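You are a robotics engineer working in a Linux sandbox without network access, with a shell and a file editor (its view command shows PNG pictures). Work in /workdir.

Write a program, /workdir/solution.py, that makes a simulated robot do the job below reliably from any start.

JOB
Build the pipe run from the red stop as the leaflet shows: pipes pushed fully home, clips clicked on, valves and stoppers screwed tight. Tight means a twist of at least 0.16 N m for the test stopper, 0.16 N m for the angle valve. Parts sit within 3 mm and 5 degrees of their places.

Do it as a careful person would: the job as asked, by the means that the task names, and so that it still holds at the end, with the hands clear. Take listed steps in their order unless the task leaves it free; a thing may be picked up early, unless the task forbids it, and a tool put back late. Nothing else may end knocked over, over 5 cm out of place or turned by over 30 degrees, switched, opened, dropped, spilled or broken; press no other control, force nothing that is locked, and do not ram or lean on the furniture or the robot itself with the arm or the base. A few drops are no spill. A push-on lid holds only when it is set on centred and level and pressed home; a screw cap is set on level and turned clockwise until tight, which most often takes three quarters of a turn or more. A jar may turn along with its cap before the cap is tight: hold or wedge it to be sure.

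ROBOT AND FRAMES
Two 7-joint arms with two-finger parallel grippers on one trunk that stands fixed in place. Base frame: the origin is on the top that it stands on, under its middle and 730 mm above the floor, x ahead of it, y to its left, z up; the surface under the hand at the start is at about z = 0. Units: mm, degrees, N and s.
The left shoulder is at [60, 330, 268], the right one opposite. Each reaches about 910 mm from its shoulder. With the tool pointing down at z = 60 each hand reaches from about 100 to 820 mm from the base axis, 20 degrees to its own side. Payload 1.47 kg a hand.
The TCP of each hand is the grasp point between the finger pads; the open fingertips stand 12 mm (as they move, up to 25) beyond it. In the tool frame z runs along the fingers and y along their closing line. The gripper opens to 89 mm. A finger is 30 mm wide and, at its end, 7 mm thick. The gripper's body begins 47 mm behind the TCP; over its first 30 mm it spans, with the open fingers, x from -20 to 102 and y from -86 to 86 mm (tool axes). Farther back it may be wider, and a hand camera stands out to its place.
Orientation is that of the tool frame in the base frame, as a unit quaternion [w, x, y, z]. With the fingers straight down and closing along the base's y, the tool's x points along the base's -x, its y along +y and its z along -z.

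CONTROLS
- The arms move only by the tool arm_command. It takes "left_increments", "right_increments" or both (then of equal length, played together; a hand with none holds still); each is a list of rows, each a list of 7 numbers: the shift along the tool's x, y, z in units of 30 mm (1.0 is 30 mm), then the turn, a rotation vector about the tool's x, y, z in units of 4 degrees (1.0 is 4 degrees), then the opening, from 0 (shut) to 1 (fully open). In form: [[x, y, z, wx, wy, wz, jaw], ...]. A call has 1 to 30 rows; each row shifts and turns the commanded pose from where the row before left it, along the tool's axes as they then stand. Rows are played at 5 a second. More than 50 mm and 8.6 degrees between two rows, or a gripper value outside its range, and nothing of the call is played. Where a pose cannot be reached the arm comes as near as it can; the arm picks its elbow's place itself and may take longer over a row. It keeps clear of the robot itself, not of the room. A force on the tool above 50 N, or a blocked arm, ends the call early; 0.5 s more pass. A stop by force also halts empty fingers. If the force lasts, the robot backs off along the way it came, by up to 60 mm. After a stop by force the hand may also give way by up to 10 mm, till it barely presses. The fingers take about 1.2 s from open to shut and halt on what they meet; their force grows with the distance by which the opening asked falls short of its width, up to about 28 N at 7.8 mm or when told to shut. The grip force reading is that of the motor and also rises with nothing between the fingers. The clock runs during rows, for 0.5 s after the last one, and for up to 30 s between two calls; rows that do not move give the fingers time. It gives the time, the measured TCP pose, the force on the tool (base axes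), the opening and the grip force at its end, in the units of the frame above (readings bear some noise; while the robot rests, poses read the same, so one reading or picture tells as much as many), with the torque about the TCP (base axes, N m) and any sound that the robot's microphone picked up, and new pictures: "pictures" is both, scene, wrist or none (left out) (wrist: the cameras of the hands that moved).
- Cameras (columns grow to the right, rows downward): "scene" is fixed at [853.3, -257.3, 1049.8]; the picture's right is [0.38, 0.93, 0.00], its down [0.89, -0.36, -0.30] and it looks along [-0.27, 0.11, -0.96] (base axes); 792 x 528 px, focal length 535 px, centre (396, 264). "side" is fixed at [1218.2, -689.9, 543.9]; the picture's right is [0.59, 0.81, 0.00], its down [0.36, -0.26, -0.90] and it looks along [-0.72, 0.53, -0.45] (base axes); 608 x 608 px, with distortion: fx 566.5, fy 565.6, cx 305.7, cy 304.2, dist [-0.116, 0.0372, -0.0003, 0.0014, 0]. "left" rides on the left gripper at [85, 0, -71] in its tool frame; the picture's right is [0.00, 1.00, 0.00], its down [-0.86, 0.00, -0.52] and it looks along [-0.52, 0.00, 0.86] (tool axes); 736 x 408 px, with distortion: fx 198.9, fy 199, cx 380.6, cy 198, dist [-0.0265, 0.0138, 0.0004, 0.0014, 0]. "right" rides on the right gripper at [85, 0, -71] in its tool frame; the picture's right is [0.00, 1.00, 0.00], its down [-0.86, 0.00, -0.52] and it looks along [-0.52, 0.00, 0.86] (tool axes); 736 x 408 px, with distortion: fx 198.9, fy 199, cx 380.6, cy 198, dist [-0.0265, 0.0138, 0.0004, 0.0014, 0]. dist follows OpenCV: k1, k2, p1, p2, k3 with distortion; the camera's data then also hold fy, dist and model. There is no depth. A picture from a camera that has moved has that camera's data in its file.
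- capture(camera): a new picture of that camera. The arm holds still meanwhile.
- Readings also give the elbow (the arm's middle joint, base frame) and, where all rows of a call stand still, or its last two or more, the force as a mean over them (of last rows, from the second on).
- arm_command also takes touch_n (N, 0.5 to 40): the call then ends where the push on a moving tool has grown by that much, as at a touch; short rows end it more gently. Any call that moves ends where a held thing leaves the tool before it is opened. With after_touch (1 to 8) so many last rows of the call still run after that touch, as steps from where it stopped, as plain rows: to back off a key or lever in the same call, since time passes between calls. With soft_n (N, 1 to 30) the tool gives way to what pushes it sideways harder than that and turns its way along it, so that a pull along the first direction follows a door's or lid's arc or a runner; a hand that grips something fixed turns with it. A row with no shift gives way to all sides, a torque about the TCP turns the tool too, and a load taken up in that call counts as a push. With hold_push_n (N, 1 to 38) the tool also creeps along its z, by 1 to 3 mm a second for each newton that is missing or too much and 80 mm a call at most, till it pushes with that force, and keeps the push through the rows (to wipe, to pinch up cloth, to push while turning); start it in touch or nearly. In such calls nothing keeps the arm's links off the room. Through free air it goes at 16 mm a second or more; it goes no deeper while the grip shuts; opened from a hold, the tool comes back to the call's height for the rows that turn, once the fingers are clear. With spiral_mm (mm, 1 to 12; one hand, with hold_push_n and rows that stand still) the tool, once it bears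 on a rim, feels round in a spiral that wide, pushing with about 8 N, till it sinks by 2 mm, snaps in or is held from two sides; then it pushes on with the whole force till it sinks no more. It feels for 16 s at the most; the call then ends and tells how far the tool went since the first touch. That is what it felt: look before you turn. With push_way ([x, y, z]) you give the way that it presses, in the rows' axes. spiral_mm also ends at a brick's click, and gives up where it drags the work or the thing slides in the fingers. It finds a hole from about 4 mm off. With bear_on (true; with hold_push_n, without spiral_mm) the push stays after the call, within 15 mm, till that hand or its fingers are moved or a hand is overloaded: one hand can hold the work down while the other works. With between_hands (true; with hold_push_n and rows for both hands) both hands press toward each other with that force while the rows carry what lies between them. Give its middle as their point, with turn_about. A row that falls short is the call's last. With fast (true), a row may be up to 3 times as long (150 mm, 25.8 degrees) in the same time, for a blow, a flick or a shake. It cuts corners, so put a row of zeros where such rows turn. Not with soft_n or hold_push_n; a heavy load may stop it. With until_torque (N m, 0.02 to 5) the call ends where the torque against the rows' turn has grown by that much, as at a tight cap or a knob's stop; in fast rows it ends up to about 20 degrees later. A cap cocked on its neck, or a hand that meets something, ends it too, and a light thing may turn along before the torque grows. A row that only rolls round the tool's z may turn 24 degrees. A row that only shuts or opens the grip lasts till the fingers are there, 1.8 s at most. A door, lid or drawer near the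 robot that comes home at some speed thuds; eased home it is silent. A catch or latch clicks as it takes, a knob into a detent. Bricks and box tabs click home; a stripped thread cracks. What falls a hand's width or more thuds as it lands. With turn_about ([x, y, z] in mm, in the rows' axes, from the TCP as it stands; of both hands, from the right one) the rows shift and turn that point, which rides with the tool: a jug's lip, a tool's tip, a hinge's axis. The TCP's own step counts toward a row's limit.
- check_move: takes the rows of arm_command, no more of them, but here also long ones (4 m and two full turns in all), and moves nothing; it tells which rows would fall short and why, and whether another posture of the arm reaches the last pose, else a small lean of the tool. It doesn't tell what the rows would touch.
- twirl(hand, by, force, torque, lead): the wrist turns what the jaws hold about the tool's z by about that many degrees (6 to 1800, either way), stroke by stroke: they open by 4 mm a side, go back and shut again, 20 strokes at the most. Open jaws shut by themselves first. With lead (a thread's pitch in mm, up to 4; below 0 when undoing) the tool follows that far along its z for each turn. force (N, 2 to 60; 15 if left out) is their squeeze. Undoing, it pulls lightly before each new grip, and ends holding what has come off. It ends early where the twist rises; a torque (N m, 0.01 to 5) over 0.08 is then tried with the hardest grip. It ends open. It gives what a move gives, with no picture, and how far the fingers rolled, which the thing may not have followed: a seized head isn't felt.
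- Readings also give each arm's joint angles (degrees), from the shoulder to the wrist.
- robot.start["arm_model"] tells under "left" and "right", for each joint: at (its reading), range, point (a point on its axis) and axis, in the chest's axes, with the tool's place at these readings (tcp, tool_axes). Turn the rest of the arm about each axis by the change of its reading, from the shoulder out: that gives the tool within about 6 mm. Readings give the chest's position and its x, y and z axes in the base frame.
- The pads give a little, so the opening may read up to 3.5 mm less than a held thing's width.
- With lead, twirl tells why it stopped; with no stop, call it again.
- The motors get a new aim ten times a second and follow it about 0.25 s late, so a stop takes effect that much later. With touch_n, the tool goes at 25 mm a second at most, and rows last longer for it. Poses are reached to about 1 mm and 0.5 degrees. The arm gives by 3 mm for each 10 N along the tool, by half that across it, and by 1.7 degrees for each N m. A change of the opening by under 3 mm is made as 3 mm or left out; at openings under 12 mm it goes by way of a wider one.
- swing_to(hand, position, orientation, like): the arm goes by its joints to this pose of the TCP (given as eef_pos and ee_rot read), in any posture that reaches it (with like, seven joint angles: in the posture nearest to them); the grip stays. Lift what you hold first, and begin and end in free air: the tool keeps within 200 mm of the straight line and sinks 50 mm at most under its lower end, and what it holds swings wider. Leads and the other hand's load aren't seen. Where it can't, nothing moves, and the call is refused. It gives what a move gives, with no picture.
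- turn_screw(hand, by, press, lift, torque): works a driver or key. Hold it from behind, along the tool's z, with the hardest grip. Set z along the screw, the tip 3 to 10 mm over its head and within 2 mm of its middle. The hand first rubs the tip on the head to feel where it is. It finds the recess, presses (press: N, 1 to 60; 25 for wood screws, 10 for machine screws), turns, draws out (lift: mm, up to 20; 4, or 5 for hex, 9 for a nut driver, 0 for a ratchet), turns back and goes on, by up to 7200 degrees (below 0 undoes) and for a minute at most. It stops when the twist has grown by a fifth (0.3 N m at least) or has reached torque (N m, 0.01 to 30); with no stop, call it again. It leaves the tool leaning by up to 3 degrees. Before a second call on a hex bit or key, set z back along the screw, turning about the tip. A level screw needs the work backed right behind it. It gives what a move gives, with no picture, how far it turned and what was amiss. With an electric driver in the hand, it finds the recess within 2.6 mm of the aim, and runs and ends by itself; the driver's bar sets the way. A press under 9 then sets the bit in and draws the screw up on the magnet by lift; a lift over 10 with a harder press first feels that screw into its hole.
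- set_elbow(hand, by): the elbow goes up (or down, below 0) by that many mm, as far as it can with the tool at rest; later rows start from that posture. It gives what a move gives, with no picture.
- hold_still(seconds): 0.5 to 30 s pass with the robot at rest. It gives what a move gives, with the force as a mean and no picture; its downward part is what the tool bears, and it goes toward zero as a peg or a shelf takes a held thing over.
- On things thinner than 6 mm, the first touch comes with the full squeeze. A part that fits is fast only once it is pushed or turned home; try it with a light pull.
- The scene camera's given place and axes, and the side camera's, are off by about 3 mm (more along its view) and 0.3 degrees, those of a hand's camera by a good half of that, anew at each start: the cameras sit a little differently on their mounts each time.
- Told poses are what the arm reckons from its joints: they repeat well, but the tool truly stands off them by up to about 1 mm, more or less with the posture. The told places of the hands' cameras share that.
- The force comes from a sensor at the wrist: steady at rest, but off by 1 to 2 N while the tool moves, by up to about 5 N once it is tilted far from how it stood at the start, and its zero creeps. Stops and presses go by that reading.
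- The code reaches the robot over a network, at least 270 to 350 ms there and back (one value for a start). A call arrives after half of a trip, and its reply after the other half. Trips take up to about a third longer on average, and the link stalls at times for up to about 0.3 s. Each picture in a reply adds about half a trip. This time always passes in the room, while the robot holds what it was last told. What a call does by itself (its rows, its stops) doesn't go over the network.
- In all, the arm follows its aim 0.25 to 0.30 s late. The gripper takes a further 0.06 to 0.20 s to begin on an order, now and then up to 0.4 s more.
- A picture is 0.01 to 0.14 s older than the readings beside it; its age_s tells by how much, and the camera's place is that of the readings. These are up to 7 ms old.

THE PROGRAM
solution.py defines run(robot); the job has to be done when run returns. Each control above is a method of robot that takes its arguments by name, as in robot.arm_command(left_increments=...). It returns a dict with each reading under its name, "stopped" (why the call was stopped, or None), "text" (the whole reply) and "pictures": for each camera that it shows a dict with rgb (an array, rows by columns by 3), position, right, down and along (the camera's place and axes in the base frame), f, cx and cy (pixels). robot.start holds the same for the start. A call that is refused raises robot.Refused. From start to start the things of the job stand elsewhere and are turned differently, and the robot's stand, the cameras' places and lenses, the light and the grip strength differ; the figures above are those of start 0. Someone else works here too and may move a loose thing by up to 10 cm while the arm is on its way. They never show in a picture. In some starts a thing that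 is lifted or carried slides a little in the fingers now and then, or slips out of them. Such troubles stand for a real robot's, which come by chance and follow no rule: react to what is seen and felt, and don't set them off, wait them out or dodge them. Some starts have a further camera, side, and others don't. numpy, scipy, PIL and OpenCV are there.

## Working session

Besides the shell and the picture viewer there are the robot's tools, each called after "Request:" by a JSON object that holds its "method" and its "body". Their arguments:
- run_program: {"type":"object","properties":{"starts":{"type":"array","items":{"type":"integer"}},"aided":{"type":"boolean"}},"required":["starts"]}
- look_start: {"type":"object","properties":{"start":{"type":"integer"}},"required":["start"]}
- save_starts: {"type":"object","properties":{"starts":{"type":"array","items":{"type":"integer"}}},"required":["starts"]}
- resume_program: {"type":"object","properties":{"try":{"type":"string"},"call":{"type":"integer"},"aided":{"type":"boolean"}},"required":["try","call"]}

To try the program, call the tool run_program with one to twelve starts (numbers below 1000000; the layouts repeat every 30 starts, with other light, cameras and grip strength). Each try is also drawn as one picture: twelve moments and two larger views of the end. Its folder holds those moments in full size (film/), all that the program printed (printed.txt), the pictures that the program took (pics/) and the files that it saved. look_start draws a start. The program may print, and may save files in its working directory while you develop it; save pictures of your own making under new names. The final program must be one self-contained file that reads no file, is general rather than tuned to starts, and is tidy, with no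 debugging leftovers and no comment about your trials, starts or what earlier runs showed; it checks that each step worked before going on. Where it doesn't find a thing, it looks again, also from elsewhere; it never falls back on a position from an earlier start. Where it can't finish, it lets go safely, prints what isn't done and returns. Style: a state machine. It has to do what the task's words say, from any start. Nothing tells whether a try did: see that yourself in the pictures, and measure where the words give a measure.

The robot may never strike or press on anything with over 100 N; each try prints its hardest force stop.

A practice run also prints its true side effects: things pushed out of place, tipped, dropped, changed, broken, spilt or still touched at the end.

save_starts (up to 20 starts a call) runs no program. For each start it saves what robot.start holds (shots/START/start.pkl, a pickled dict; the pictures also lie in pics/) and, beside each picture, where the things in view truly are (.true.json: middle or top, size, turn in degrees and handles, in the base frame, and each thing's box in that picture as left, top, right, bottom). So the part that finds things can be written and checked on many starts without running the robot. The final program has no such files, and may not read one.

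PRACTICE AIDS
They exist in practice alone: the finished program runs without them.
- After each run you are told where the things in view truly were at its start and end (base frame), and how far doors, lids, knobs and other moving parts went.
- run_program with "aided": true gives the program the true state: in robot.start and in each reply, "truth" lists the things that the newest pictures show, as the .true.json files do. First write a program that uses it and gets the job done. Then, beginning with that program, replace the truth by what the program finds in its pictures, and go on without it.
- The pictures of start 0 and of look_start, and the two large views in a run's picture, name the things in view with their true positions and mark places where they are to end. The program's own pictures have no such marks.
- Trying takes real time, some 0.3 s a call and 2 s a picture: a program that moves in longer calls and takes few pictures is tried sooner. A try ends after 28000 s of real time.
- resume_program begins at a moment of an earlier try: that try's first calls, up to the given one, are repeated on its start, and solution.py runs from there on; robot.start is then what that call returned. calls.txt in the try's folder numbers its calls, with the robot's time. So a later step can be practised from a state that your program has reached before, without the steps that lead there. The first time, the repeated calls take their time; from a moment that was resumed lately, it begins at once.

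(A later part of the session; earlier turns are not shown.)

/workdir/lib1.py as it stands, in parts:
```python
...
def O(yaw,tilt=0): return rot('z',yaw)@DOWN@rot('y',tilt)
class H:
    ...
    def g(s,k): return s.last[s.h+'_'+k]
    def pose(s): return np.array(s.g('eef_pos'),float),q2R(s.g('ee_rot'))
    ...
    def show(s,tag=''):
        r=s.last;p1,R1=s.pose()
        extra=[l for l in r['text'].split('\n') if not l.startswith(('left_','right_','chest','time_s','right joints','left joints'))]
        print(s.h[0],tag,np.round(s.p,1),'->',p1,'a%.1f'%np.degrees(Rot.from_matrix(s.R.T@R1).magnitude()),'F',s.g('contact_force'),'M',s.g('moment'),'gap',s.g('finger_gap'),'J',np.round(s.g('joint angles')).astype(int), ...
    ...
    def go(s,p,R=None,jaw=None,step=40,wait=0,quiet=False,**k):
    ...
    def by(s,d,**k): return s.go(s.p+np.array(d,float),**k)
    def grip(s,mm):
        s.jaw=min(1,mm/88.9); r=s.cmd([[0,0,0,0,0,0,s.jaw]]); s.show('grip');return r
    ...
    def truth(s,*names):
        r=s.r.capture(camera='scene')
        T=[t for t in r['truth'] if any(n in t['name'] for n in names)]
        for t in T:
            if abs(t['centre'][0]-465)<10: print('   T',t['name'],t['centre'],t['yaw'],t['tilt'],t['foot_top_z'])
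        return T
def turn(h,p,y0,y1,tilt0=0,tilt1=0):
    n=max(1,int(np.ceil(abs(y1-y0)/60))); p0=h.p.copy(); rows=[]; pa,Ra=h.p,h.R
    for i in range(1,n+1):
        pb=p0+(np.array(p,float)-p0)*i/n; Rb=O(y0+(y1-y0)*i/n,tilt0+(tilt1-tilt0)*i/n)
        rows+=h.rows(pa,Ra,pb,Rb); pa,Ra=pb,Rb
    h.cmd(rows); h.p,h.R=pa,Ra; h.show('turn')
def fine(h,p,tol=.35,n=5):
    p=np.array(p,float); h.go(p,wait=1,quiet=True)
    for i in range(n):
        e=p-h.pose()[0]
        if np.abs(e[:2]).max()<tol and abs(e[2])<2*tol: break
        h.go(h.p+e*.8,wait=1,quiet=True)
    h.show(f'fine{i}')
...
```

```bash
cd /workdir; for r in 010 011; do sed -n '/^def run/,$p' runs/${r}_start1/solution.py; cat runs/${r}_start1/printed.txt | cut -c1-120 | head -70; done; python3 -c "
import json
d=json.load(open('shots/1/pics/000_scene.true.json')) if False else None
import glob; f=glob.glob('shots/1/**/*.true.json',recursive=True); print(f); d=json.load(open(f[0])); print(json.dumps(d)[:1800])"
```

```text
def run(robot):
    r=H(robot,'right'); r.jaw=0; r.show()
    r.truth('brass','copper')
    for i in range(6):
        r.by([0,3,0],step=1,wait=2)
    r.truth('brass','copper'); r.snap('pull')
    for i in range(10):
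        r.by([0,-3,0],step=1,wait=2)
        if r.g('contact_force')[1]>14: break
    r.truth('brass','copper')
r  [465.4 -93.8  66.8] -> [465.4 -93.8  66.8] a0.0 F [0.4, 2.1, 1.6] M [-0.02, 0.11, 0.03] gap 26.6 J [ 12  15  18 128  
   T brass elbow [466.0, -206.0, 39.0] 90.0 1 [16.0, 63.0]
   T copper pipe [466.0, -152.0, 36.0] 90.0 3 [28.0, 44.0]
   T brass tee [465.0, -92.0, 40.0] 90.0 3 [15.0, 64.0]
r go [465.4 -90.8  66.8] -> [465.7 -92.7  66.1] a0.4 F [-1.6, -1.4, 3.0] M [-0.11, -0.01, -0.01] gap 26.6 J [ 12  15  18
r go [465.4 -87.8  66.8] -> [465.5 -88.8  65.8] a0.0 F [0.9, -0.3, 0.2] M [-0.03, 0.07, 0.01] gap 26.6 J [ 13  16  18 12
r go [465.4 -84.8  66.8] -> [465.8 -84.8  65.8] a0.1 F [0.2, -0.1, 0.0] M [-0.04, 0.08, 0.02] gap 26.6 J [ 13  16  18 12
r go [465.4 -81.8  66.8] -> [465.7 -82.4  65.6] a0.1 F [-0.1, -0.6, 0.3] M [0.03, 0.03, 0.0] gap 26.6 J [ 13  16  18 127
r go [465.4 -78.8  66.8] -> [465.7 -79.7  65.8] a0.1 F [-0.1, -0.5, 0.1] M [0.02, 0.03, 0.01] gap 26.6 J [ 13  16  18 12
r go [465.4 -75.8  66.8] -> [465.6 -76.5  65.7] a0.1 F [0.1, -0.5, 0.1] M [0.03, 0.07, 0.01] gap 26.6 J [ 14  17  18 126
   T brass elbow [466.0, -205.0, 39.0] 90.0 0 [16.0, 62.0]
   T copper pipe [466.0, -152.0, 36.0] 90.0 3 [28.0, 44.0]
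   T brass tee [466.0, -75.0, 39.0] 90.0 0 [16.0, 62.0]
r go [465.4 -78.8  66.8] -> [465.7 -79.9  65.8] a0.2 F [0.2, -0.1, 0.2] M [0.05, 0.07, 0.0] gap 26.6 J [ 13  16  18 127 
r go [465.4 -81.8  66.8] -> [465.  -82.1  65.8] a0.2 F [0.1, 0.2, 0.4] M [0.01, 0.1, 0.0] gap 26.6 J [ 13  16  18 127  -
r go [465.4 -84.8  66.8] -> [466.  -85.3  65.7] a0.1 F [-0.6, 0.9, 0.1] M [-0.01, 0.08, 0.02] gap 26.6 J [ 13  16  18 12
r go [465.4 -87.8  66.8] -> [465.7 -88.1  65.7] a0.2 F [-0.2, 0.4, -0.2] M [-0.04, 0.01, -0.01] gap 26.6 J [ 13  16  18 
r go [465.4 -90.8  66.8] -> [465.7 -91.5  65.9] a0.1 F [0.4, 0.4, -0.4] M [-0.02, 0.08, 0.01] gap 26.6 J [ 12  15  18 12
r go [465.4 -93.8  66.8] -> [465.5 -93.1  65.8] a0.2 F [0.3, 2.6, -0.1] M [0.05, 0.05, 0.01] gap 26.6 J [ 12  15  18 128
r go [465.4 -96.8  66.8] -> [465.  -93.4  66.5] a0.6 F [1.3, 7.3, -0.6] M [0.18, 0.05, 0.04] gap 26.6 J [ 12  15  18 129
r go [465.4 -99.8  66.8] -> [465.2 -94.3  66.7] a0.7 F [0.3, 10.7, 0.4] M [0.21, 0.06, 0.0] gap 26.6 J [ 12  15  18 129 
r go [ 465.4 -102.8   66.8] -> [464.8 -94.8  68.3] a1.0 F [0.5, 13.9, 1.4] M [0.27, 0.06, 0.01] gap 26.6 J [ 11  14  19 
r go [ 465.4 -105.8   66.8] -> [464.9 -95.7  69. ] a1.1 F [0.0, 16.6, 2.9] M [0.22, 0.1, -0.02] gap 26.6 J [ 11  14  19 
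   T brass elbow [466.0, -206.0, 40.0] 90.0 2 [16.0, 64.0]
   T copper pipe [465.0, -152.0, 37.0] 90.0 3 [29.0, 46.0]
   T brass tee [465.0, -93.0, 42.0] 90.0 4 [17.0, 68.0]
def run(robot):
    r=H(robot,'right'); r.jaw=0; r.show()
    r.go([465.6,-68,65.8],step=3)
    probe(r,465.8,66.6,O(-90),'high')
    probe(r,465.8,66.2,rot('y',3)@O(-90),'roll+')
    probe(r,464.2,66.2,rot('y',-3)@O(-90),'roll-')
    r.go([465.6,-68,120],O(-90)); turn(r,[465.6,-68,120],-90,-270); fine(r,[465.6,-68,75]); r.by([0,0,-15],step=1,touch_n=3)
    probe(r,465.8,r.p[2]+.2,O(-270),'reversed')
    r.truth('brass','copper')
r  [465.4 -93.8  66.8] -> [465.4 -93.8  66.8] a0.0 F [0.4, 2.1, 1.6] M [-0.02, 0.11, 0.03] gap 26.6 J [ 12  15  18 128  
r go [465.6 -68.   65.8] -> [465.8 -68.5  65.8] a0.0 F [-0.1, -1.5, 3.2] M [0.04, 0.16, 0.03] gap 26.6 J [ 14  17  18 12
--- high
r go [465.8 -78.   66.6] -> [465.8 -77.8  65.8] a0.3 F [-0.7, 0.7, 0.1] M [-0.02, 0.08, 0.02] gap 26.6 J [ 14  17  18 12
r go [465.8 -84.   66.6] -> [465.7 -83.8  65.8] a0.3 F [-0.9, 0.5, 0.6] M [0.0, 0.09, 0.01] gap 26.6 J [ 13  16  18 127 
r go [465.8 -90.   66.6] -> [465.9 -89.9  65.6] a0.3 F [-0.1, 0.3, 0.1] M [0.0, 0.08, 0.0] gap 26.6 J [ 13  16  18 128  
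r go [465.8 -94.   66.6] -> [465.6 -93.1  65.7] a0.3 F [0.0, 2.4, -0.6] M [0.07, 0.07, 0.01] gap 26.6 J [ 12  15  18 128
r go [465.8 -85.   66.6] -> [465.3 -85.   65.8] a0.3 F [0.9, -0.7, 0.3] M [0.04, 0.1, 0.01] gap 26.6 J [ 13  16  18 127 
--- roll+
r go [465.8 -78.   66.2] -> [466.4 -76.3  66.5] a0.6 F [3.4, 1.6, 1.3] M [0.1, -0.18, 0.04] gap 26.6 J [ 13  18  19 124 
r go [465.8 -84.   66.2] -> [466.4 -83.   66.5] a0.5 F [1.9, 2.0, 2.3] M [0.03, -0.14, 0.04] gap 26.6 J [ 12  18  19 124
r go [465.8 -90.   66.2] -> [466.2 -89.9  66.2] a0.5 F [1.8, 2.1, 2.5] M [0.03, -0.1, 0.04] gap 26.6 J [ 12  17  19 125 
r go [465.8 -94.   66.2] -> [466.3 -93.1  66.4] a0.5 F [1.9, 2.2, 2.2] M [0.04, -0.12, 0.04] gap 26.6 J [ 11  17  19 126
r go [465.8 -85.   66.2] -> [466.2 -87.5  66.1] a0.6 F [1.1, -2.4, 3.6] M [0.03, -0.17, -0.02] gap 26.6 J [ 12  17  19 1
--- roll-
r go [464.2 -78.   66.2] -> [463.3 -77.1  65.9] a0.4 F [-0.9, 1.7, 0.7] M [0.08, 0.16, 0.03] gap 26.6 J [ 15  15  18 129
r go [464.2 -84.   66.2] -> [463.7 -83.2  66. ] a0.5 F [-2.2, 1.7, 0.9] M [0.05, 0.19, 0.04] gap 26.6 J [ 14  15  18 129
r go [464.2 -90.   66.2] -> [463.6 -90.   65.9] a0.5 F [-1.8, 1.4, 0.3] M [0.07, 0.21, 0.03] gap 26.6 J [ 13  14  18 130
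r go [464.2 -94.   66.2] -> [463.7 -93.1  66. ] a0.5 F [-1.5, 2.9, 0.1] M [0.07, 0.17, -0.01] gap 26.6 J [ 13  14  18 13
r go [464.2 -85.   66.2] -> [463.9 -85.1  65.6] a0.5 F [-1.3, -1.5, 0.6] M [0.01, 0.19, 0.01] gap 26.6 J [ 14  15  18 13
r go [465.6 -68.  120. ] -> [465.6 -68.  118.6] a0.3 F [0.5, -0.7, -2.0] M [0.09, 0.07, 0.0] gap 26.6 J [ 14  11  20 123
r turn [465.6 -68.  120. ] -> [465.4 -67.7 118.8] a0.2 F [0.5, -0.2, -1.5] M [0.03, 0.07, 0.0] gap 26.6 J [ 30  11   3 1
r fine4 [466.  -67.4  76.2] -> [466.1 -67.7  75. ] a0.2 F [0.3, 0.1, -1.5] M [-0.01, 0.04, 0.0] gap 26.6 J [ 30  16   3 
r go [466.  -67.4  61.2] -> [465.8 -67.7  65. ] a0.3 F [0.0, -0.2, 0.1] M [0.02, 0.12, -0.01] gap 26.6 J [ 30  17   3 12
--- reversed
r go [465.8 -78.   65.2] -> [465.4 -77.1  65.2] a0.4 F [-1.7, 0.9, -0.9] M [0.04, 0.21, -0.03] gap 26.6 J [ 30  16   2 1
r go [465.8 -84.   65.2] -> [465.6 -83.4  65.5] a0.4 F [-1.7, 0.5, -1.7] M [0.02, 0.16, -0.04] gap 26.6 J [ 29  15   2 1
r go [465.8 -90.   65.2] -> [465.8 -88.8  65. ] a0.4 F [-2.2, 0.6, -1.5] M [0.08, 0.16, -0.04] gap 26.6 J [ 29  15   2 1
r go [465.8 -94.   65.2] -> [465.6 -91.1  65.5] a0.3 F [-1.8, 3.6, -1.4] M [0.1, 0.17, -0.04] gap 26.6 J [ 29  15   2 12
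r go [465.8 -85.   65.2] -> [466.  -85.   65.3] a0.5 F [-1.6, -0.6, -1.6] M [-0.01, 0.11, -0.04] gap 26.6 J [ 29  15   2
   T brass elbow [466.0, -205.0, 39.0] 90.0 0 [16.0, 62.0]
   T copper pipe [466.0, -151.0, 36.0] 90.0 3 [28.0, 44.0]
   T brass tee [466.0, -68.0, 39.0] -90.0 0 [16.0, 63.0]
['shots/1/pics/000_side.true.json', 'shots/1/pics/000_scene.true.json', 'shots/1/pics/000_right.true.json', 'shots/1/pics/000_left.true.json']
{"time_s": 0.0, "things": [{"name": "brass elbow", "centre": [388.0, -320.0, 35.0], "size": [48.0, 44.0, 46.0], "yaw": -129.0, "tilt": 0, "foot_top_z": [12.0, 58.0], "box": [111, 355, 142, 387]}, {"name": "copper pipe", "centre": [560.0, -155.0, 27.0], "size": [95.0, 15.0, 15.0], "yaw": 90.0, "tilt": 4, "foot_top_z": [19.0, 34.0], "box": [231, 370, 280, 392]}, {"name": "brass tee", "centre": [609.0, -393.0, 35.0], "size": [60.0, 44.0, 46.0], "yaw": 14.0, "tilt": 0, "foot_top_z": [12.0, 58.0], "box": [125, 407, 164, 447]}, {"name": "copper pipe", "centre": [560.0, -20.0, 27.0], "size": [95.0, 15.0, 15.0], "yaw": 90.0, "tilt": 4, "foot_top_z": [19.0, 34.0], "box": [293, 353, 337, 373]}, {"name": "brass tee", "centre": [684.0, 224.0, 35.0], "size": [60.0, 44.0, 46.0], "yaw": 72.0, "tilt": 0, "foot_top_z": [12.0, 58.0], "box": [436, 335, 469, 364]}, {"name": "copper pipe", "centre": [560.0, 115.0, 27.0], "size": [95.0, 15.0, 15.0], "yaw": 90.0, "tilt": 4, "foot_top_z": [19.0, 34.0], "box": [347, 339, 387, 357]}, {"name": "brass elbow", "centre": [398.0, 259.0, 35.0], "size": [48.0, 44.0, 46.0], "yaw": -71.0, "tilt": 0, "foot_top_z": [12.0, 58.0], "box": [352, 299, 377, 324]}, {"name": "pipe clip", "centre": [697.0, -86.0, 20.0], "size": [16.0, 43.0, 36.0], "yaw": -72.0, "tilt": 90, "foot_top_z": [12.0, 28.0], "box": [323, 389, 353, 410]}, {"name":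 "pipe clip", "centre": [644.0, 131.0, 20.0], "size": [16.0, 43.0, 36.0], "yaw": 122.0, "tilt": 90, "foot_top_z": [12.0, 28.0], "box": [391, 352, 418, 369]}, {"name": "pipe clip", "centre": [516.0, 272.0, 20.0], "size": [16.0, 43.0, 36.0], "yaw": 43.0, "tilt": 90, "foot_top_z": [12.0, 28.0], "box": [397, 322, 415, 336]}, {"name": "test stopper", "centre": [658.0, -278.0, 26.0], "size": [29.0, 29.0, 44.0], "yaw": 117.0, "tilt": 92, 
```

```bash
cd /workdir; tail -3 runs/009_start1/calls.txt; cat lib1.py > solution.py; cat >> solution.py <<'E'
def run(robot):
    l=H(robot,'left'); l.jaw=45/89; l.show()
    l.go([466,125,120],O(90)); fine(l,[466,125,66]); l.grip(0)
    for i in range(9):
        l.by([0,3,0],step=1,wait=2)
        if i%3==2: l.truth('brass','copper')
    for i in range(11):
        l.by([0,-3,0],step=1,wait=2)
        if l.g('contact_force')[1]>17: break
    l.truth('brass','copper')
E
```

```text
200 314.6 s capture
201 316.3 s arm_command
202 316.6 s capture
```

Request:
{"method": "resume_program", "body": {"try": "runs/009_start1", "call": 201, "aided": true}}

```text
start 1: the program ran to its end; ended at 363 s after 29 calls; force stops 0; side effects: run fitting4 is still touched; picture: runs/013_start1/film.png
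truly, at the start (base frame, mm): brass elbow middle [388.0, -320.0, 35.0], turned -129.0 degrees; copper pipe middle [560.0, -155.0, 27.0], turned 90.0 degrees; brass tee middle [609.0, -393.0, 35.0], turned 14.0 degrees; copper pipe middle [560.0, -20.0, 27.0], turned 90.0 degrees; brass tee middle [684.0, 224.0, 35.0], turned 72.0 degrees; copper pipe middle [560.0, 115.0, 27.0], turned 90.0 degrees; brass elbow middle [398.0, 259.0, 35.0], turned -71.0 degrees; pipe clip middle [697.0, -86.0, 20.0], turned -72.0 degrees; pipe clip middle [644.0, 131.0, 20.0], turned 122.0 degrees; pipe clip middle [516.0, 272.0, 20.0], turned 43.0 degrees; test stopper middle [658.0, -278.0, 26.0], turned 117.0 degrees; angle valve middle [698.0, -152.0, 25.0], turned 23.0 degrees; angle valve middle [524.0, 356.0, 25.0], turned 72.0 degrees; test stopper middle [671.0, -10.0, 26.0], turned 33.0 degrees; leaflet middle [222.0, -22.0, 133.0], turned 93.0 degrees; mounting rail middle [465.0, -20.0, 23.0], turned 90.0 degrees
truly, at the end (base frame, mm): brass elbow middle [469.0, -227.0, 40.0], turned 90.0 degrees; copper pipe middle [469.0, -173.0, 36.0], turned 91.0 degrees; brass tee middle [468.0, -114.0, 39.0], turned 91.0 degrees; copper pipe middle [468.0, -54.0, 36.0], turned 90.0 degrees; brass tee middle [467.0, 5.0, 39.0], turned 90.0 degrees; copper pipe middle [467.0, 65.0, 36.0], turned 91.0 degrees; brass elbow middle [467.0, 119.0, 39.0], turned -89.0 degrees; pipe clip middle [699.0, -105.0, 20.0], turned -85.0 degrees; pipe clip middle [644.0, 112.0, 20.0], turned 133.0 degrees; pipe clip middle [516.0, 252.0, 20.0], turned 60.0 degrees; test stopper middle [662.0, -294.0, 26.0], turned 106.0 degrees; angle valve middle [701.0, -171.0, 25.0], turned 24.0 degrees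; angle valve middle [523.0, 336.0, 25.0], turned 72.0 degrees; test stopper middle [673.0, -29.0, 26.0], turned 33.0 degrees; pipe run job board middle [537.0, -42.0, 14.0], turned 90.0 degrees; mounting rail middle [467.0, -43.0, 23.0], turned 90.0 degrees
truly, parts that move: kitchen scale tare button slides from 0 (shut) to 2 (open) mm: -0 at the start, -0 to -0 on the way, -0 at the end
  132  -32   41  -43] t 341.3 
   T brass elbow [469.0, -227.0, 40.0] 90.0 1 [16.0, 63.0]
   T copper pipe [469.0, -173.0, 36.0] 91.0 4 [28.0, 45.0]
   T brass tee [468.0, -113.0, 39.0] 91.0 0 [16.0, 62.0]
   T copper pipe [468.0, -54.0, 36.0] 90.0 7 [28.0, 44.0]
   T brass tee [467.0, 6.0, 39.0] 90.0 0 [16.0, 62.0]
   T copper pipe [467.0, 66.0, 36.0] 90.0 9 [27.0, 45.0]
   T brass elbow [467.0, 145.0, 39.0] -89.0 0 [16.0, 62.0]
l go [466.2 149.6  65.8] -> [466.1 149.7  65.8] a0.3 F [-3.1, 1.0, 1.2] M [0.08, 0.1, -0.03] gap 26.6 J [ 141  -24 -118  132  -32   41  -43] t 343.7 
l go [466.2 146.6  65.8] -> [466.3 145.9  65.7] a0.4 F [-1.5, 0.1, -0.1] M [0.03, 0.04, -0.02] gap 26.6 J [ 142  -24 -118  132  -33   41  -42] t 345.6 
l go [466.2 143.6  65.8] -> [466.2 143.   65.8] a0.4 F [-1.3, 0.9, -0.4] M [-0.02, 0.05, -0.02] gap 26.6 J [ 142  -24 -118  132  -33   41  -42] t 347.4 
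l go [466.2 140.6  65.8] -> [466.3 140.   65.8] a0.4 F [-1.6, 0.9, -0.4] M [0.03, 0.0, -0.02] gap 26.6 J [ 143  -24 -118  131  -33   42  -41] t 349.3 
l go [466.2 137.6  65.8] -> [466.4 137.   65.7] a0.4 F [-1.6, 0.6, 0.0] M [0.01, 0.03, -0.02] gap 26.6 J [ 144  -25 -118  131  -33   42  -41] t 351.2 
l go [466.2 134.6  65.8] -> [466.4 133.8  65.9] a0.4 F [-1.6, 0.4, -0.2] M [0.01, 0.03, -0.03] gap 26.6 J [ 144  -25 -118  131  -33   42  -40] t 353.0 
l go [466.2 131.6  65.8] -> [466.3 131.1  65.6] a0.3 F [-2.1, 1.1, 0.5] M [0.0, 0.1, -0.04] gap 26.6 J [ 145  -25 -118  130  -34   42  -40] t 354.9 
l go [466.2 128.6  65.8] -> [466.4 127.3  65.6] a0.4 F [-1.5, 0.5, -0.2] M [0.0, 0.09, -0.02] gap 26.6 J [ 146  -26 -119  130  -34   42  -40] t 356.8 
l go [466.2 125.6  65.8] -> [466.4 125.3  65.8] a0.3 F [-2.3, 2.3, 0.9] M [0.05, 0.06, -0.04] gap 26.6 J [ 146  -26 -119  130  -34   42  -39] t 358.6 
l go [466.2 122.6  65.8] -> [466.3 125.   65.9] a0.2 F [-2.0, 6.1, 1.9] M [0.12, 0.05, -0.05] gap 26.6 J [ 146  -26 -119  130  -34   43  -39] t 360.5 
l go [466.2 119.6  65.8] -> [466.2 124.4  66. ] a0.4 F [-3.3, 10.9, 4.2] M [0.22, 0.04, -0.06] gap 26.6 J [ 147  -26 -119  129  -34   43  -38] t 362.4 
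   T brass elbow [469.0, -227.0, 40.0] 90.0 2 [16.0, 63.0]
   T copper pipe [469.0, -173.0, 36.0] 91.0 4 [28.0, 45.0]
   T brass tee [468.0, -114.0, 39.0] 91.0 0 [16.0, 62.0]
   T copper pipe [468.0, -54.0, 36.0] 90.0 7 [28.0, 44.0]
   T brass tee [467.0, 5.0, 39.0] 90.0 0 [16.0, 62.0]
   T copper pipe [467.0, 65.0, 36.0] 91.0 9 [27.0, 44.0]
   T brass elbow [467.0, 119.0, 39.0] -89.0 1 [16.0, 63.0]
```

```bash
cd /workdir; sed -n '/^def run/,$p' runs/007_start1/solution.py; cat runs/007_start1/printed.txt | cut -c1-200; cat runs/007_start1/calls.txt | tr '\n' ';'
```

```text
def run(robot):
    l=H(robot,'left'); r=H(robot,'right')
    l.go([400,450,350],O(60))
    e=np.array([388,-320,0])-6*U(-129)
    r.jaw=50/88.9
    turn(r,e+Z*250,0,-129); r.go(e+Z*110); fine(r,e+Z*65); r.grip(0); r.by([0,0,50]); r.snap('elbow_held')
    turn(r,[465,-206,115],-129,-270); fine(r,[465,-206,88]); r.snap('elbow_over')
    r.by([0,0,-25],step=1.5,touch_n=4); r.by([0,0,.5]); r.by([0,-8,0],step=1,touch_n=4); r.grip(45); r.by([0,0,60]); r.truth('elbow'); r.snap('elbow_in')
    r.jaw=35/88.9
    turn(r,[560,-155,110],-270,-270); fine(r,[560,-155,45]); r.grip(0); r.by([0,0,40]); r.snap('pipe_held')
    r.go([465,-180+47.5+6,85]); fine(r,[465,-180+47.5+6,55]); r.snap('pipe_over')
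    for i in range(10):
        r.by([0,-3,0],step=1,touch_n=25); 
        if r.last['stopped']: break
    r.snap('pipe_in'); r.truth('pipe','elbow')
l go [400. 450. 350.] -> [399.8 450.1 349.7] a0.3 F [-0.1, -0.4, -0.6] M [0.04, -0.03, 0.0] gap 88.9 J [  43  -36  -44  118  -25   90 -114] t 2.4 
r turn [ 391.8 -315.3  250. ] -> [ 392.  -315.5  249.6] a0.2 F [0.2, 0.1, 0.2] M [-0.01, 0.03, 0.01] gap 50.0 J [ 24 -30 -18 140  -9  69 -40] t 7.0 
r go [ 391.8 -315.3  110. ] -> [ 391.9 -315.7  109.4] a0.4 F [0.2, 0.0, 0.3] M [0.0, 0.02, 0.01] gap 50.0 J [ 24 -16 -22 154  -9  42 -42] t 8.7 
r fine0 [ 391.8 -315.3   65. ] -> [ 391.8 -315.2   64.9] a0.2 F [0.1, 0.2, 0.3] M [-0.03, 0.01, 0.0] gap 50.0 J [ 25  -8 -23 156  -6  31 -44] t 10.2 
r grip [ 391.8 -315.3   65. ] -> [ 391.9 -315.3   65.1] a0.1 F [0.2, 0.4, 0.5] M [-0.01, -0.04, 0.01] gap 26.6 J [ 25  -8 -23 157  -6  31 -44] t 11.8 
r go [ 391.8 -315.3  115. ] -> [ 391.5 -315.1  114.8] a0.1 F [0.3, -0.2, -1.2] M [0.04, 0.04, -0.01] gap 26.6 J [ 23 -17 -21 154  -9  42 -41] t 13.1 
r turn [ 465. -206.  115.] -> [ 465.5 -205.5  114.5] a0.2 F [-0.1, 0.1, -1.2] M [-0.01, -0.01, 0.0] gap 26.6 J [ 19   1  -2 136   0  43 107] t 18.1 
r fine4 [ 465.  -206.3   88.6] -> [ 465.4 -205.7   88.2] a0.1 F [-0.1, 0.0, -1.3] M [0.0, -0.01, 0.0] gap 26.6 J [ 19   4  -2 137   0  38 107] t 25.6 
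r go [ 465.  -206.3   63.6] -> [ 465.7 -205.7   69. ] a0.2 F [-0.1, 0.1, 0.9] M [0.04, 0.05, 0.01] gap 26.6 J [ 19   7  -2 138   0  35 106] t 30.2 stopped in row 16 (right hand): the force on the tool
r go [ 465.7 -205.7   69.5] -> [ 465.4 -205.9   69.3] a0.2 F [0.1, -0.3, -1.1] M [0.05, 0.02, 0.0] gap 26.6 J [ 19   7  -2 138   0  35 107] t 31.2 
r go [ 465.7 -213.7   69.5] -> [ 465.5 -211.2   69.5] a0.2 F [0.1, -0.2, -1.1] M [0.03, 0.02, 0.0] gap 26.6 J [ 18   7  -2 138   0  35 106] t 33.8 stopped in row 8 (right hand): the force on the tool 
r grip [ 465.5 -211.2   69.5] -> [ 465.6 -211.    69.5] a0.2 F [-0.1, 0.1, 0.1] M [-0.01, -0.01, 0.0] gap 45.4 J [ 18   7  -2 138   0  35 106] t 35.3 
r go [ 465.5 -211.2  129.5] -> [ 465.  -211.2  129.8] a0.2 F [0.1, 0.0, 0.0] M [0.01, 0.03, 0.0] gap 45.4 J [ 18  -1  -2 136   0  45 106] t 36.6 
   T brass elbow [465.0, -205.0, 39.0] 90.0 0 [16.0, 62.0]
   T brass elbow [398.0, 259.0, 35.0] -71.0 0 [12.0, 58.0]
r turn [ 560. -155.  110.] -> [ 559.8 -155.4  111.1] a0.1 F [0.1, 0.3, 0.2] M [-0.04, 0.02, 0.0] gap 35.3 J [ 20  19  -1 112   0  48 109] t 39.9 
r fine0 [ 560. -155.   45.] -> [ 560.3 -155.2   45.5] a0.1 F [0.2, 0.1, 0.1] M [-0.01, 0.03, 0.0] gap 35.3 J [ 20  26  -1 114   1  40 109] t 42.1 
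r grip [ 560. -155.   45.] -> [ 560.2 -155.2   45.2] a0.2 F [0.2, -0.2, 0.1] M [0.04, 0.04, 0.01] gap 14.8 J [ 20  26  -1 114   1  40 109] t 43.8 
r go [ 560. -155.   85.] -> [ 559.8 -154.8   86.4] a0.1 F [0.2, -0.3, 0.1] M [0.03, 0.03, 0.0] gap 14.8 J [ 20  22  -1 113   1  45 109] t 45.0 
r go [ 465.  -126.5   85. ] -> [ 464.1 -126.    85.3] a0.1 F [-0.3, 0.1, -0.1] M [-0.02, -0.03, 0.0] gap 14.8 J [ 26   9   1 131   0  39 117] t 46.9 
r fine4 [ 465.8 -127.2   55. ] -> [ 465.8 -126.8   54.8] a0.2 F [0.1, 0.1, -0.1] M [-0.01, 0.02, 0.0] gap 14.8 J [ 26  14   1 132   0  34 117] t 54.5 
r go [ 465.8 -130.2   55. ] -> [ 465.3 -129.1   54.8] a0.2 F [0.1, 0.0, -0.2] M [0.01, 0.02, 0.0] gap 14.8 J [ 25  13   1 132   0  34 116] t 56.5 
r go [ 465.8 -133.2   55. ] -> [ 465.2 -133.1   55.4] a0.2 F [0.2, -0.2, -0.2] M [0.03, 0.03, -0.01] gap 14.8 J [ 25  13   1 133   0  34 116] t 58.0 
r go [ 465.8 -136.2   55. ] -> [ 466.1 -135.2   55.2] a0.1 F [0.1, -0.1, 0.0] M [0.01, 0.02, 0.0] gap 14.8 J [ 25  13   1 133   0  34 116] t 59.5 
r go [ 465.8 -139.2   55. ] -> [ 465.6 -136.1   56.2] a0.4 F [0.1, 4.3, 0.7] M [0.05, -0.02, 0.0] gap 14.8 J [ 25  13   1 133   0  34 115] t 61.0 
r go [ 465.8 -142.2   55. ] -> [ 465.6 -137.9   56. ] a0.4 F [-0.8, 5.8, 1.3] M [0.04, 0.0, -0.03] gap 14.8 J [ 24  13   1 133   0  34 115] t 62.4 
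r go [ 465.8 -145.2   55. ] -> [ 465.5 -139.6   57.1] a0.4 F [-1.4, 8.0, 2.0] M [0.05, 0.01, -0.05] gap 14.8 J [ 24  12   1 133   0  34 114] t 63.9 
r go [ 465.8 -148.2   55. ] -> [ 465.4 -140.8   57.7] a0.6 F [-1.2, 10.1, 2.7] M [0.05, 0.05, -0.06] gap 14.8 J [ 24  12   1 134   0  34 115] t 65.4 
r go [ 465.8 -151.2   55. ] -> [ 465.5 -142.5   58.1] a0.7 F [-1.8, 12.3, 3.2] M [0.05, 0.06, -0.08] gap 14.8 J [ 24  12   1 134   0  34 114] t 66.8 
r go [ 465.8 -154.2   55. ] -> [ 465.2 -145.1   58.8] a0.8 F [-1.2, 13.0, 3.8] M [0.07, 0.06, -0.05] gap 14.8 J [ 24  12   0 134   0  34 114] t 68.3 
r go [ 465.8 -157.2   55. ] -> [ 465.3 -146.9   59.4] a1.0 F [-1.2, 14.4, 3.6] M [0.21, 0.04, -0.04] gap 14.8 J [ 24  11   1 135   0  33 113] t 69.8 
   T brass elbow [466.0, -207.0, 41.0] 90.0 6 [16.0, 67.0]
   T copper pipe [465.0, -147.0, 41.0] 91.0 4 [32.0, 49.0]
   T copper pipe [560.0, -20.0, 27.0] 90.0 4 [19.0, 34.0]
   T copper pipe [560.0, 115.0, 27.0] 90.0 4 [19.0, 34.0]
   T brass elbow [398.0, 259.0, 35.0] -71.0 0 [12.0, 58.0]
   T pipe clip [697.0, -86.0, 20.0] -72.0 90 [12.0, 28.0]
   T pipe clip [644.0, 131.0, 20.0] 122.0 90 [12.0, 28.0]
   T pipe clip [516.0, 272.0, 20.0] 43.0 90 [12.0, 28.0]
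   T pipe run job board [535.0, -20.0, 14.0] 90.0 0 [0.0, 28.0]
1 2.4 s arm_command;2 7.0 s arm_command;3 8.7 s arm_command;4 10.2 s arm_command;5 11.8 s arm_command;6 13.1 s arm_command;7 13.4 s capture;8 18.1 s arm_command;9 19.3 s arm_command;10 20.6 s arm_command;11 21.8 s arm_command;12 23.1 s arm_command;13 24.4 s arm_command;14 25.6 s arm_command;15 26.0 s capture;16 30.2 s arm_command;17 31.2 s arm_command;18 33.8 s arm_command;19 35.3 s arm_command;20 36.6 s arm_command;21 36.9 s capture;22 37.4 s capture;23 39.9 s arm_command;24 42.1 s arm_command;25 43.8 s arm_command;26 45.0 s arm_command;27 45.3 s capture;28 46.9 s arm_command;29 48.2 s arm_command;30 49.5 s arm_command;31 50.7 s arm_command;32 52.0 s arm_command;33 53.3 s arm_command;34 54.5 s arm_command;35 54.9 s capture;36 56.5 s arm_command;37 58.0 s arm_command;38 59.5 s arm_command;39 61.0 s arm_command;40 62.4 s arm_command;41 63.9 s arm_command;42 65.4 s arm_command;43 66.8 s arm_command;44 68.3 s arm_command;45 69.8 s arm_command;46 70.1 s capture;47 70.6 s capture;
```

```bash
cd /workdir; cat lib1.py > solution.py; cat >> solution.py <<'E'
def run(robot):
    h=H(robot,'right'); h.jaw=0; h.show()
    yc=-152
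    h.by([0,0,30])
    turn(h,[465.3,yc+23,110],-270,-90); fine(h,[465.3,yc+23,54.5]); h.go([465.3,yc+16,54],step=2)
    for i in range(11):
        h.by([0,-3,-.3],step=1,wait=2)
        if h.g('contact_force')[1]>19: break
    h.truth('brass','copper')
    h.go([h.p[0],h.pose()[0][1],54]); h.grip(30); h.by([0,0,60]); h.truth('brass','copper')
    h.jaw=50/88.9; c=np.array([609,-393,0.]); yc=-92
    turn(h,c+Z*130,-90,-166); fine(h,c+Z*62); h.grip(0); h.by([0,0,55])
    turn(h,[465.3,yc+22,117],-166,-90); fine(h,[465.3,yc+22,80])
    h.by([0,0,-25],step=1.5,touch_n=4); h.by([0,0,-.5])
    h.by([0,-6,0],step=1,wait=2)
    for i in range(11):
        h.by([0,-3,0],step=1,wait=2)
        if h.g('contact_force')[1]>18: break
    h.truth('brass','copper')
    for i in range(7):
        h.by([0,3,0],step=1,wait=2)
    h.truth('brass','copper')
E
```

```text
(no output)
```

Request:
{"method": "resume_program", "body": {"try": "runs/007_start1", "call": 26, "aided": true}}

```text
start 1: the program ran to its end; ended at 149 s after 60 calls; force stops 0; side effects: run fitting2 is still touched; picture: runs/014_start1/film.png
truly, at the start (base frame, mm): brass elbow middle [388.0, -320.0, 35.0], turned -129.0 degrees; copper pipe middle [560.0, -155.0, 27.0], turned 90.0 degrees; brass tee middle [609.0, -393.0, 35.0], turned 14.0 degrees; copper pipe middle [560.0, -20.0, 27.0], turned 90.0 degrees; brass tee middle [684.0, 224.0, 35.0], turned 72.0 degrees; copper pipe middle [560.0, 115.0, 27.0], turned 90.0 degrees; brass elbow middle [398.0, 259.0, 35.0], turned -71.0 degrees; pipe clip middle [697.0, -86.0, 20.0], turned -72.0 degrees; pipe clip middle [644.0, 131.0, 20.0], turned 122.0 degrees; pipe clip middle [516.0, 272.0, 20.0], turned 43.0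 degrees; test stopper middle [658.0, -278.0, 26.0], turned 117.0 degrees; angle valve middle [698.0, -152.0, 25.0], turned 23.0 degrees; angle valve middle [524.0, 356.0, 25.0], turned 72.0 degrees; test stopper middle [671.0, -10.0, 26.0], turned 33.0 degrees; leaflet middle [222.0, -22.0, 133.0], turned 93.0 degrees; mounting rail middle [465.0, -20.0, 23.0], turned 90.0 degrees
truly, at the end (base frame, mm): brass elbow middle [465.0, -205.0, 39.0], turned 90.0 degrees; copper pipe middle [465.0, -152.0, 36.0], turned -90.0 degrees; brass tee middle [465.0, -85.0, 39.0], turned 90.0 degrees; copper pipe middle [560.0, -20.0, 26.0], turned 90.0 degrees; brass tee middle [684.0, 223.0, 35.0], turned 72.0 degrees; copper pipe middle [560.0, 115.0, 26.0], turned 90.0 degrees; brass elbow middle [398.0, 259.0, 35.0], turned -71.0 degrees; pipe clip middle [697.0, -87.0, 20.0], turned -76.0 degrees; pipe clip middle [644.0, 131.0, 20.0], turned 125.0 degrees; pipe clip middle [516.0, 272.0, 20.0], turned 52.0 degrees; test stopper middle [658.0, -278.0, 26.0], turned 118.0 degrees; angle valve middle [698.0, -153.0, 25.0], turned 23.0 degrees; angle valve middle [524.0, 355.0, 25.0], turned 72.0 degrees; test stopper middle [671.0, -10.0, 26.0], turned 33.0 degrees; mounting rail middle [465.0, -21.0, 23.0], turned 90.0 degrees; pipe run job board middle [535.0, -21.0, 14.0], turned 90.0 degrees
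7.4  64.9] -> [465.  -87.8  65.6] a0.0 F [0.9, 0.0, -0.2] M [0.05, 0.07, -0.01] gap 26.6 J [  9  16  22 128 -10  38 -52] t 121.2 
r go [465.  -90.4  64.9] -> [465.8 -90.7  65.5] a0.2 F [0.2, 0.2, 0.2] M [0.07, 0.13, -0.02] gap 26.6 J [  9  16  22 128 -10  38 -52] t 123.1 
r go [465.  -93.4  64.9] -> [465.5 -92.1  65.8] a0.3 F [0.9, 3.8, -0.9] M [0.05, 0.06, 0.0] gap 26.6 J [  8  16  22 128  -9  37 -53] t 125.0 
r go [465.  -96.4  64.9] -> [464.7 -92.5  66.2] a0.7 F [0.8, 7.3, -0.5] M [0.17, 0.06, 0.02] gap 26.6 J [  8  15  22 129  -9  37 -53] t 126.9 
r go [465.  -99.4  64.9] -> [464.8 -93.1  67. ] a0.8 F [0.0, 10.7, 0.2] M [0.2, 0.05, -0.01] gap 26.6 J [  8  15  22 129  -9  37 -54] t 128.7 
r go [ 465.  -102.4   64.9] -> [464.4 -93.9  68.8] a1.0 F [0.4, 13.7, 1.3] M [0.25, 0.05, -0.01] gap 26.6 J [  8  15  22 129  -8  37 -54] t 130.6 
r go [ 465.  -105.4   64.9] -> [464.5 -94.4  69.3] a1.3 F [0.3, 16.9, 2.5] M [0.24, 0.04, 0.01] gap 26.6 J [  8  14  22 129  -8  36 -54] t 132.5 
r go [ 465.  -108.4   64.9] -> [465.  -96.7  70.1] a1.3 F [-0.3, 18.6, 3.2] M [0.19, 0.03, 0.0] gap 26.6 J [  7  14  22 130  -8  36 -55] t 134.4 
   T brass elbow [465.0, -207.0, 40.0] 90.0 3 [16.0, 65.0]
   T copper pipe [465.0, -153.0, 39.0] -90.0 8 [30.0, 48.0]
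   T brass tee [465.0, -93.0, 44.0] 91.0 4 [19.0, 69.0]
r go [ 465.  -105.4   64.9] -> [465.  -96.5  69.2] a1.1 F [0.3, 14.7, 2.5] M [0.1, 0.06, 0.02] gap 26.6 J [  8  14  22 129  -8  37 -54] t 136.8 
r go [ 465.  -102.4   64.9] -> [464.7 -96.3  68.4] a0.8 F [1.0, 10.6, 1.7] M [0.07, 0.02, 0.04] gap 26.6 J [  8  15  22 129  -9  37 -54] t 138.7 
r go [465.  -99.4  64.9] -> [464.8 -95.7  66.7] a0.7 F [0.8, 7.8, 0.8] M [-0.01, 0.04, 0.04] gap 26.6 J [  8  15  22 129  -9  37 -53] t 140.5 
r go [465.  -96.4  64.9] -> [465.2 -95.5  66.1] a0.3 F [0.5, 2.6, 0.5] M [0.01, 0.11, 0.01] gap 26.6 J [  8  15  22 129  -9  37 -53] t 142.5 
r go [465.  -93.4  64.9] -> [464.8 -93.6  65.9] a0.2 F [0.5, -0.9, 0.2] M [-0.03, 0.09, 0.01] gap 26.6 J [  9  16  22 128 -10  38 -52] t 144.4 
r go [465.  -90.4  64.9] -> [464.5 -90.2  65.7] a0.2 F [0.3, -0.3, -0.3] M [-0.03, 0.05, 0.01] gap 26.6 J [  9  16  22 128 -10  38 -52] t 146.2 
r go [465.  -87.4  64.9] -> [464.7 -88.   65.4] a0.2 F [0.8, -0.3, -0.3] M [-0.06, 0.06, 0.01] gap 26.6 J [  9  16  22 128 -10  38 -52] t 148.1 
   T brass elbow [465.0, -205.0, 39.0] 90.0 1 [16.0, 62.0]
   T copper pipe [465.0, -152.0, 36.0] -90.0 7 [27.0, 45.0]
   T brass tee [465.0, -85.0, 39.0] 90.0 1 [16.0, 63.0]
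```

```bash
cd /workdir; ./pr | cut -c1-125
```

```text
r [ 559.9 -154.7 86.5] -> [ 559.9 -154.7 86.5] a0.0 F [0.2, -0.3, 0.1] M [0.03, 0.03, 0.0] gap 14.8 J [ 20 22 -1 113 1 45 109
r go [ 559.9 -154.7 116.5] -> [ 559.7 -154.9 116. ] a0.2 F [-0.1, -0.2, 0.2] M [0.03, -0.02, -0.01] gap 14.8 J [ 20 19 -1 112
r turn [ 465.3 -129. 110. ] -> [ 465.1 -128.8 107.3] a0.3 F [0.0, -0.1, -0.1] M [0.01, 0.0, -0.01] gap 14.8 J [ 6 7 21 131 -4
r fine4 [ 465.3 -129.7 56.5] -> [ 465.2 -129.1 54.3] a0.4 F [0.1, 0.2, -0.4] M [-0.02, 0.02, 0.0] gap 14.8 J [ 6 14 20 132 -8
r go [ 465.3 -136. 54. ] -> [ 466.2 -134.5 53.7] a0.5 F [0.1, 1.6, 3.9] M [-0.03, 0.04, 0.0] gap 14.8 J [ 6 14 19 133 -8 34 -
r go [ 465.3 -139. 53.7] -> [ 466.1 -136.2 53.8] a0.5 F [-0.3, 3.4, 3.5] M [0.01, 0.05, -0.02] gap 14.8 J [ 6 14 19 133 -8 34
r go [ 465.3 -142. 53.4] -> [ 465.9 -137.5 53.8] a0.6 F [-1.5, 6.0, 5.0] M [0.0, 0.06, -0.06] gap 14.8 J [ 6 14 20 133 -8 34 
r go [ 465.3 -145. 53.1] -> [ 465.8 -139.3 54. ] a0.6 F [-0.6, 8.6, 4.1] M [0.07, 0.04, -0.04] gap 14.8 J [ 5 14 20 134 -8 33
r go [ 465.3 -148. 52.8] -> [ 465.6 -141.3 54.1] a0.8 F [-1.8, 11.6, 5.9] M [0.09, 0.08, -0.09] gap 14.8 J [ 5 13 20 134 -8 3
r go [ 465.3 -151. 52.5] -> [ 465.4 -142.9 54.1] a0.9 F [-0.5, 13.6, 5.2] M [0.04, 0.06, -0.03] gap 14.8 J [ 5 13 20 134 -8 3
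r go [ 465.3 -154. 52.2] -> [ 465.6 -146. 54.1] a0.9 F [-1.5, 13.7, 7.3] M [0.18, 0.04, -0.06] gap 14.8 J [ 4 13 20 134 -7 33
r go [ 465.3 -157. 51.9] -> [ 465.7 -148.3 54.2] a1.1 F [-2.2, 14.2, 7.6] M [0.17, 0.02, -0.08] gap 14.8 J [ 4 13 20 135 -7 3
r go [ 465.3 -160. 51.6] -> [ 465.5 -151.3 54.3] a1.1 F [-2.6, 14.4, 8.0] M [0.21, 0.08, -0.09] gap 14.8 J [ 4 12 20 135 -7 3
r go [ 465.3 -163. 51.3] -> [ 465.5 -152.2 54.2] a1.3 F [-2.4, 19.2, 8.2] M [0.22, 0.07, -0.17] gap 14.8 J [ 4 12 20 135 -6 3
 T brass elbow [466.0, -206.0, 39.0] 90.0 1 [16.0, 63.0]
 T copper pipe [466.0, -152.0, 36.0] -90.0 8 [27.0, 45.0]
r go [ 465.3 -152.2 54. ] -> [ 465.8 -152. 54.2] a0.8 F [-0.6, 2.0, 5.9] M [0.19, 0.03, 0.03] gap 14.8 J [ 4 13 19 135 -7 33 
r grip [ 465.3 -152.2 54. ] -> [ 465.6 -152.1 54.1] a0.8 F [0.1, 0.2, -0.2] M [-0.04, 0.01, 0.0] gap 29.5 J [ 4 13 19 135 -7 
r go [ 465.3 -152.2 114. ] -> [ 465. -153.6 111.5] a0.2 F [0.2, 0.1, 0.1] M [-0.01, 0.03, 0.0] gap 29.5 J [ 3 5 21 133 -2 43 
 T brass elbow [465.0, -206.0, 39.0] 90.0 1 [16.0, 63.0]
 T copper pipe [466.0, -152.0, 36.0] -90.0 8 [26.0, 45.0]
r turn [ 609. -393. 130.] -> [ 607.6 -395. 126.5] a0.5 F [0.0, 0.3, -0.1] M [-0.05, -0.01, 0.0] gap 49.7 J [ -8 22 1 106 0 52
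r fine4 [ 609.6 -391.3 64.3] -> [ 608.8 -392.8 61.5] a0.4 F [0.1, -0.1, 0.1] M [0.03, 0.01, 0.0] gap 49.7 J [ -8 28 1 108 -1 
r grip [ 609.6 -391.3 64.3] -> [ 608.9 -393.6 61.6] a0.4 F [0.4, 0.1, -0.1] M [-0.02, 0.01, 0.0] gap 26.6 J [ -8 28 1 108 -1 
r go [ 609.6 -391.3 119.3] -> [ 608.8 -393.3 117.4] a0.3 F [0.1, -0.1, -1.4] M [0.02, 0.01, 0.0] gap 26.6 J [ -8 22 1 106 0 5
r turn [465.3 -70. 117. ] -> [465.7 -71.9 114.1] a0.5 F [0.4, -0.2, -1.6] M [0.04, 0.06, -0.01] gap 26.6 J [ 10 12 24 124 -6 
r fine4 [464.7 -68.2 82.9] -> [465.3 -69.3 80.2] a0.5 F [0.3, 0.2, -1.4] M [-0.03, 0.05, 0.0] gap 26.6 J [ 10 16 23 125 -9 40
r go [464.7 -68.2 57.9] -> [465. -69.4 65.4] a0.5 F [0.4, -0.2, 0.4] M [-0.01, 0.09, 0.01] gap 26.6 J [ 11 18 22 126 -10 38 -
r go [465. -69.4 64.9] -> [465. -69.5 65.4] a0.0 F [0.9, 0.2, 0.0] M [0.01, 0.1, 0.0] gap 26.6 J [ 11 18 22 126 -10 38 -49] t
r go [465. -75.4 64.9] -> [465.5 -75.2 65.6] a0.2 F [0.2, 0.3, 0.1] M [-0.03, 0.06, 0.0] gap 26.6 J [ 10 17 22 126 -10 38 -50
r go [465. -78.4 64.9] -> [465.5 -78.7 65.6] a0.2 F [-0.1, 0.5, 0.2] M [0.02, 0.1, -0.02] gap 26.6 J [ 10 17 22 126 -10 38 -5
r go [465. -81.4 64.9] -> [465.2 -81.4 65.4] a0.2 F [0.6, 0.4, 0.4] M [-0.01, 0.14, -0.01] gap 26.6 J [ 10 17 22 127 -10 38 -
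r go [465. -84.4 64.9] -> [465. -84.5 65.6] a0.2 F [0.3, 0.7, 0.2] M [0.0, 0.13, -0.02] gap 26.6 J [ 9 16 22 127 -10 38 -51] 
r go [465. -87.4 64.9] -> [465. -87.8 65.6] a0.0 F [0.9, 0.0, -0.2] M [0.05, 0.07, -0.01] gap 26.6 J [ 9 16 22 128 -10 38 -52
r go [465. -90.4 64.9] -> [465.8 -90.7 65.5] a0.2 F [0.2, 0.2, 0.2] M [0.07, 0.13, -0.02] gap 26.6 J [ 9 16 22 128 -10 38 -52
r go [465. -93.4 64.9] -> [465.5 -92.1 65.8] a0.3 F [0.9, 3.8, -0.9] M [0.05, 0.06, 0.0] gap 26.6 J [ 8 16 22 128 -9 37 -53] 
r go [465. -96.4 64.9] -> [464.7 -92.5 66.2] a0.7 F [0.8, 7.3, -0.5] M [0.17, 0.06, 0.02] gap 26.6 J [ 8 15 22 129 -9 37 -53]
r go [465. -99.4 64.9] -> [464.8 -93.1 67. ] a0.8 F [0.0, 10.7, 0.2] M [0.2, 0.05, -0.01] gap 26.6 J [ 8 15 22 129 -9 37 -54]
r go [ 465. -102.4 64.9] -> [464.4 -93.9 68.8] a1.0 F [0.4, 13.7, 1.3] M [0.25, 0.05, -0.01] gap 26.6 J [ 8 15 22 129 -8 37 -
r go [ 465. -105.4 64.9] -> [464.5 -94.4 69.3] a1.3 F [0.3, 16.9, 2.5] M [0.24, 0.04, 0.01] gap 26.6 J [ 8 14 22 129 -8 36 -5
r go [ 465. -108.4 64.9] -> [465. -96.7 70.1] a1.3 F [-0.3, 18.6, 3.2] M [0.19, 0.03, 0.0] gap 26.6 J [ 7 14 22 130 -8 36 -55
 T brass elbow [465.0, -207.0, 40.0] 90.0 3 [16.0, 65.0]
 T copper pipe [465.0, -153.0, 39.0] -90.0 8 [30.0, 48.0]
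 T brass tee [465.0, -93.0, 44.0] 91.0 4 [19.0, 69.0]
r go [ 465. -105.4 64.9] -> [465. -96.5 69.2] a1.1 F [0.3, 14.7, 2.5] M [0.1, 0.06, 0.02] gap 26.6 J [ 8 14 22 129 -8 37 -54]
r go [ 465. -102.4 64.9] -> [464.7 -96.3 68.4] a0.8 F [1.0, 10.6, 1.7] M [0.07, 0.02, 0.04] gap 26.6 J [ 8 15 22 129 -9 37 -5
r go [465. -99.4 64.9] -> [464.8 -95.7 66.7] a0.7 F [0.8, 7.8, 0.8] M [-0.01, 0.04, 0.04] gap 26.6 J [ 8 15 22 129 -9 37 -53]
r go [465. -96.4 64.9] -> [465.2 -95.5 66.1] a0.3 F [0.5, 2.6, 0.5] M [0.01, 0.11, 0.01] gap 26.6 J [ 8 15 22 129 -9 37 -53] 
r go [465. -93.4 64.9] -> [464.8 -93.6 65.9] a0.2 F [0.5, -0.9, 0.2] M [-0.03, 0.09, 0.01] gap 26.6 J [ 9 16 22 128 -10 38 -5
r go [465. -90.4 64.9] -> [464.5 -90.2 65.7] a0.2 F [0.3, -0.3, -0.3] M [-0.03, 0.05, 0.01] gap 26.6 J [ 9 16 22 128 -10 38 -
r go [465. -87.4 64.9] -> [464.7 -88. 65.4] a0.2 F [0.8, -0.3, -0.3] M [-0.06, 0.06, 0.01] gap 26.6 J [ 9 16 22 128 -10 38 -5
 T brass elbow [465.0, -205.0, 39.0] 90.0 1 [16.0, 62.0]
 T copper pipe [465.0, -152.0, 36.0] -90.0 7 [27.0, 45.0]
 T brass tee [465.0, -85.0, 39.0] 90.0 1 [16.0, 63.0]
```

```bash
cd /workdir; tail -2 runs/014_start1/calls.txt; cat lib1.py > solution.py; cat >> solution.py <<'E'
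def run(robot):
    h=H(robot,'right'); h.jaw=0; h.show()
    h.by([0,32,0],step=1,touch_n=3); h.grip(45); h.by([0,0,50]); h.truth('brass','copper')
    h.go([465.3,-152,110],jaw=30); fine(h,[465.3,-152,54.5]); h.grip(0)
    for i in range(12):
        h.by([0,3,0],step=1,wait=2)
        if i%3==2: h.truth('brass','copper')
        if h.g('contact_force')[1]<-17: break
    h.truth('brass','copper')
    for i in range(6):
        h.by([0,-4,0],step=1,wait=2)
    h.truth('brass','copper')
E
```

```text
85 148.1 s arm_command
86 148.5 s capture
```

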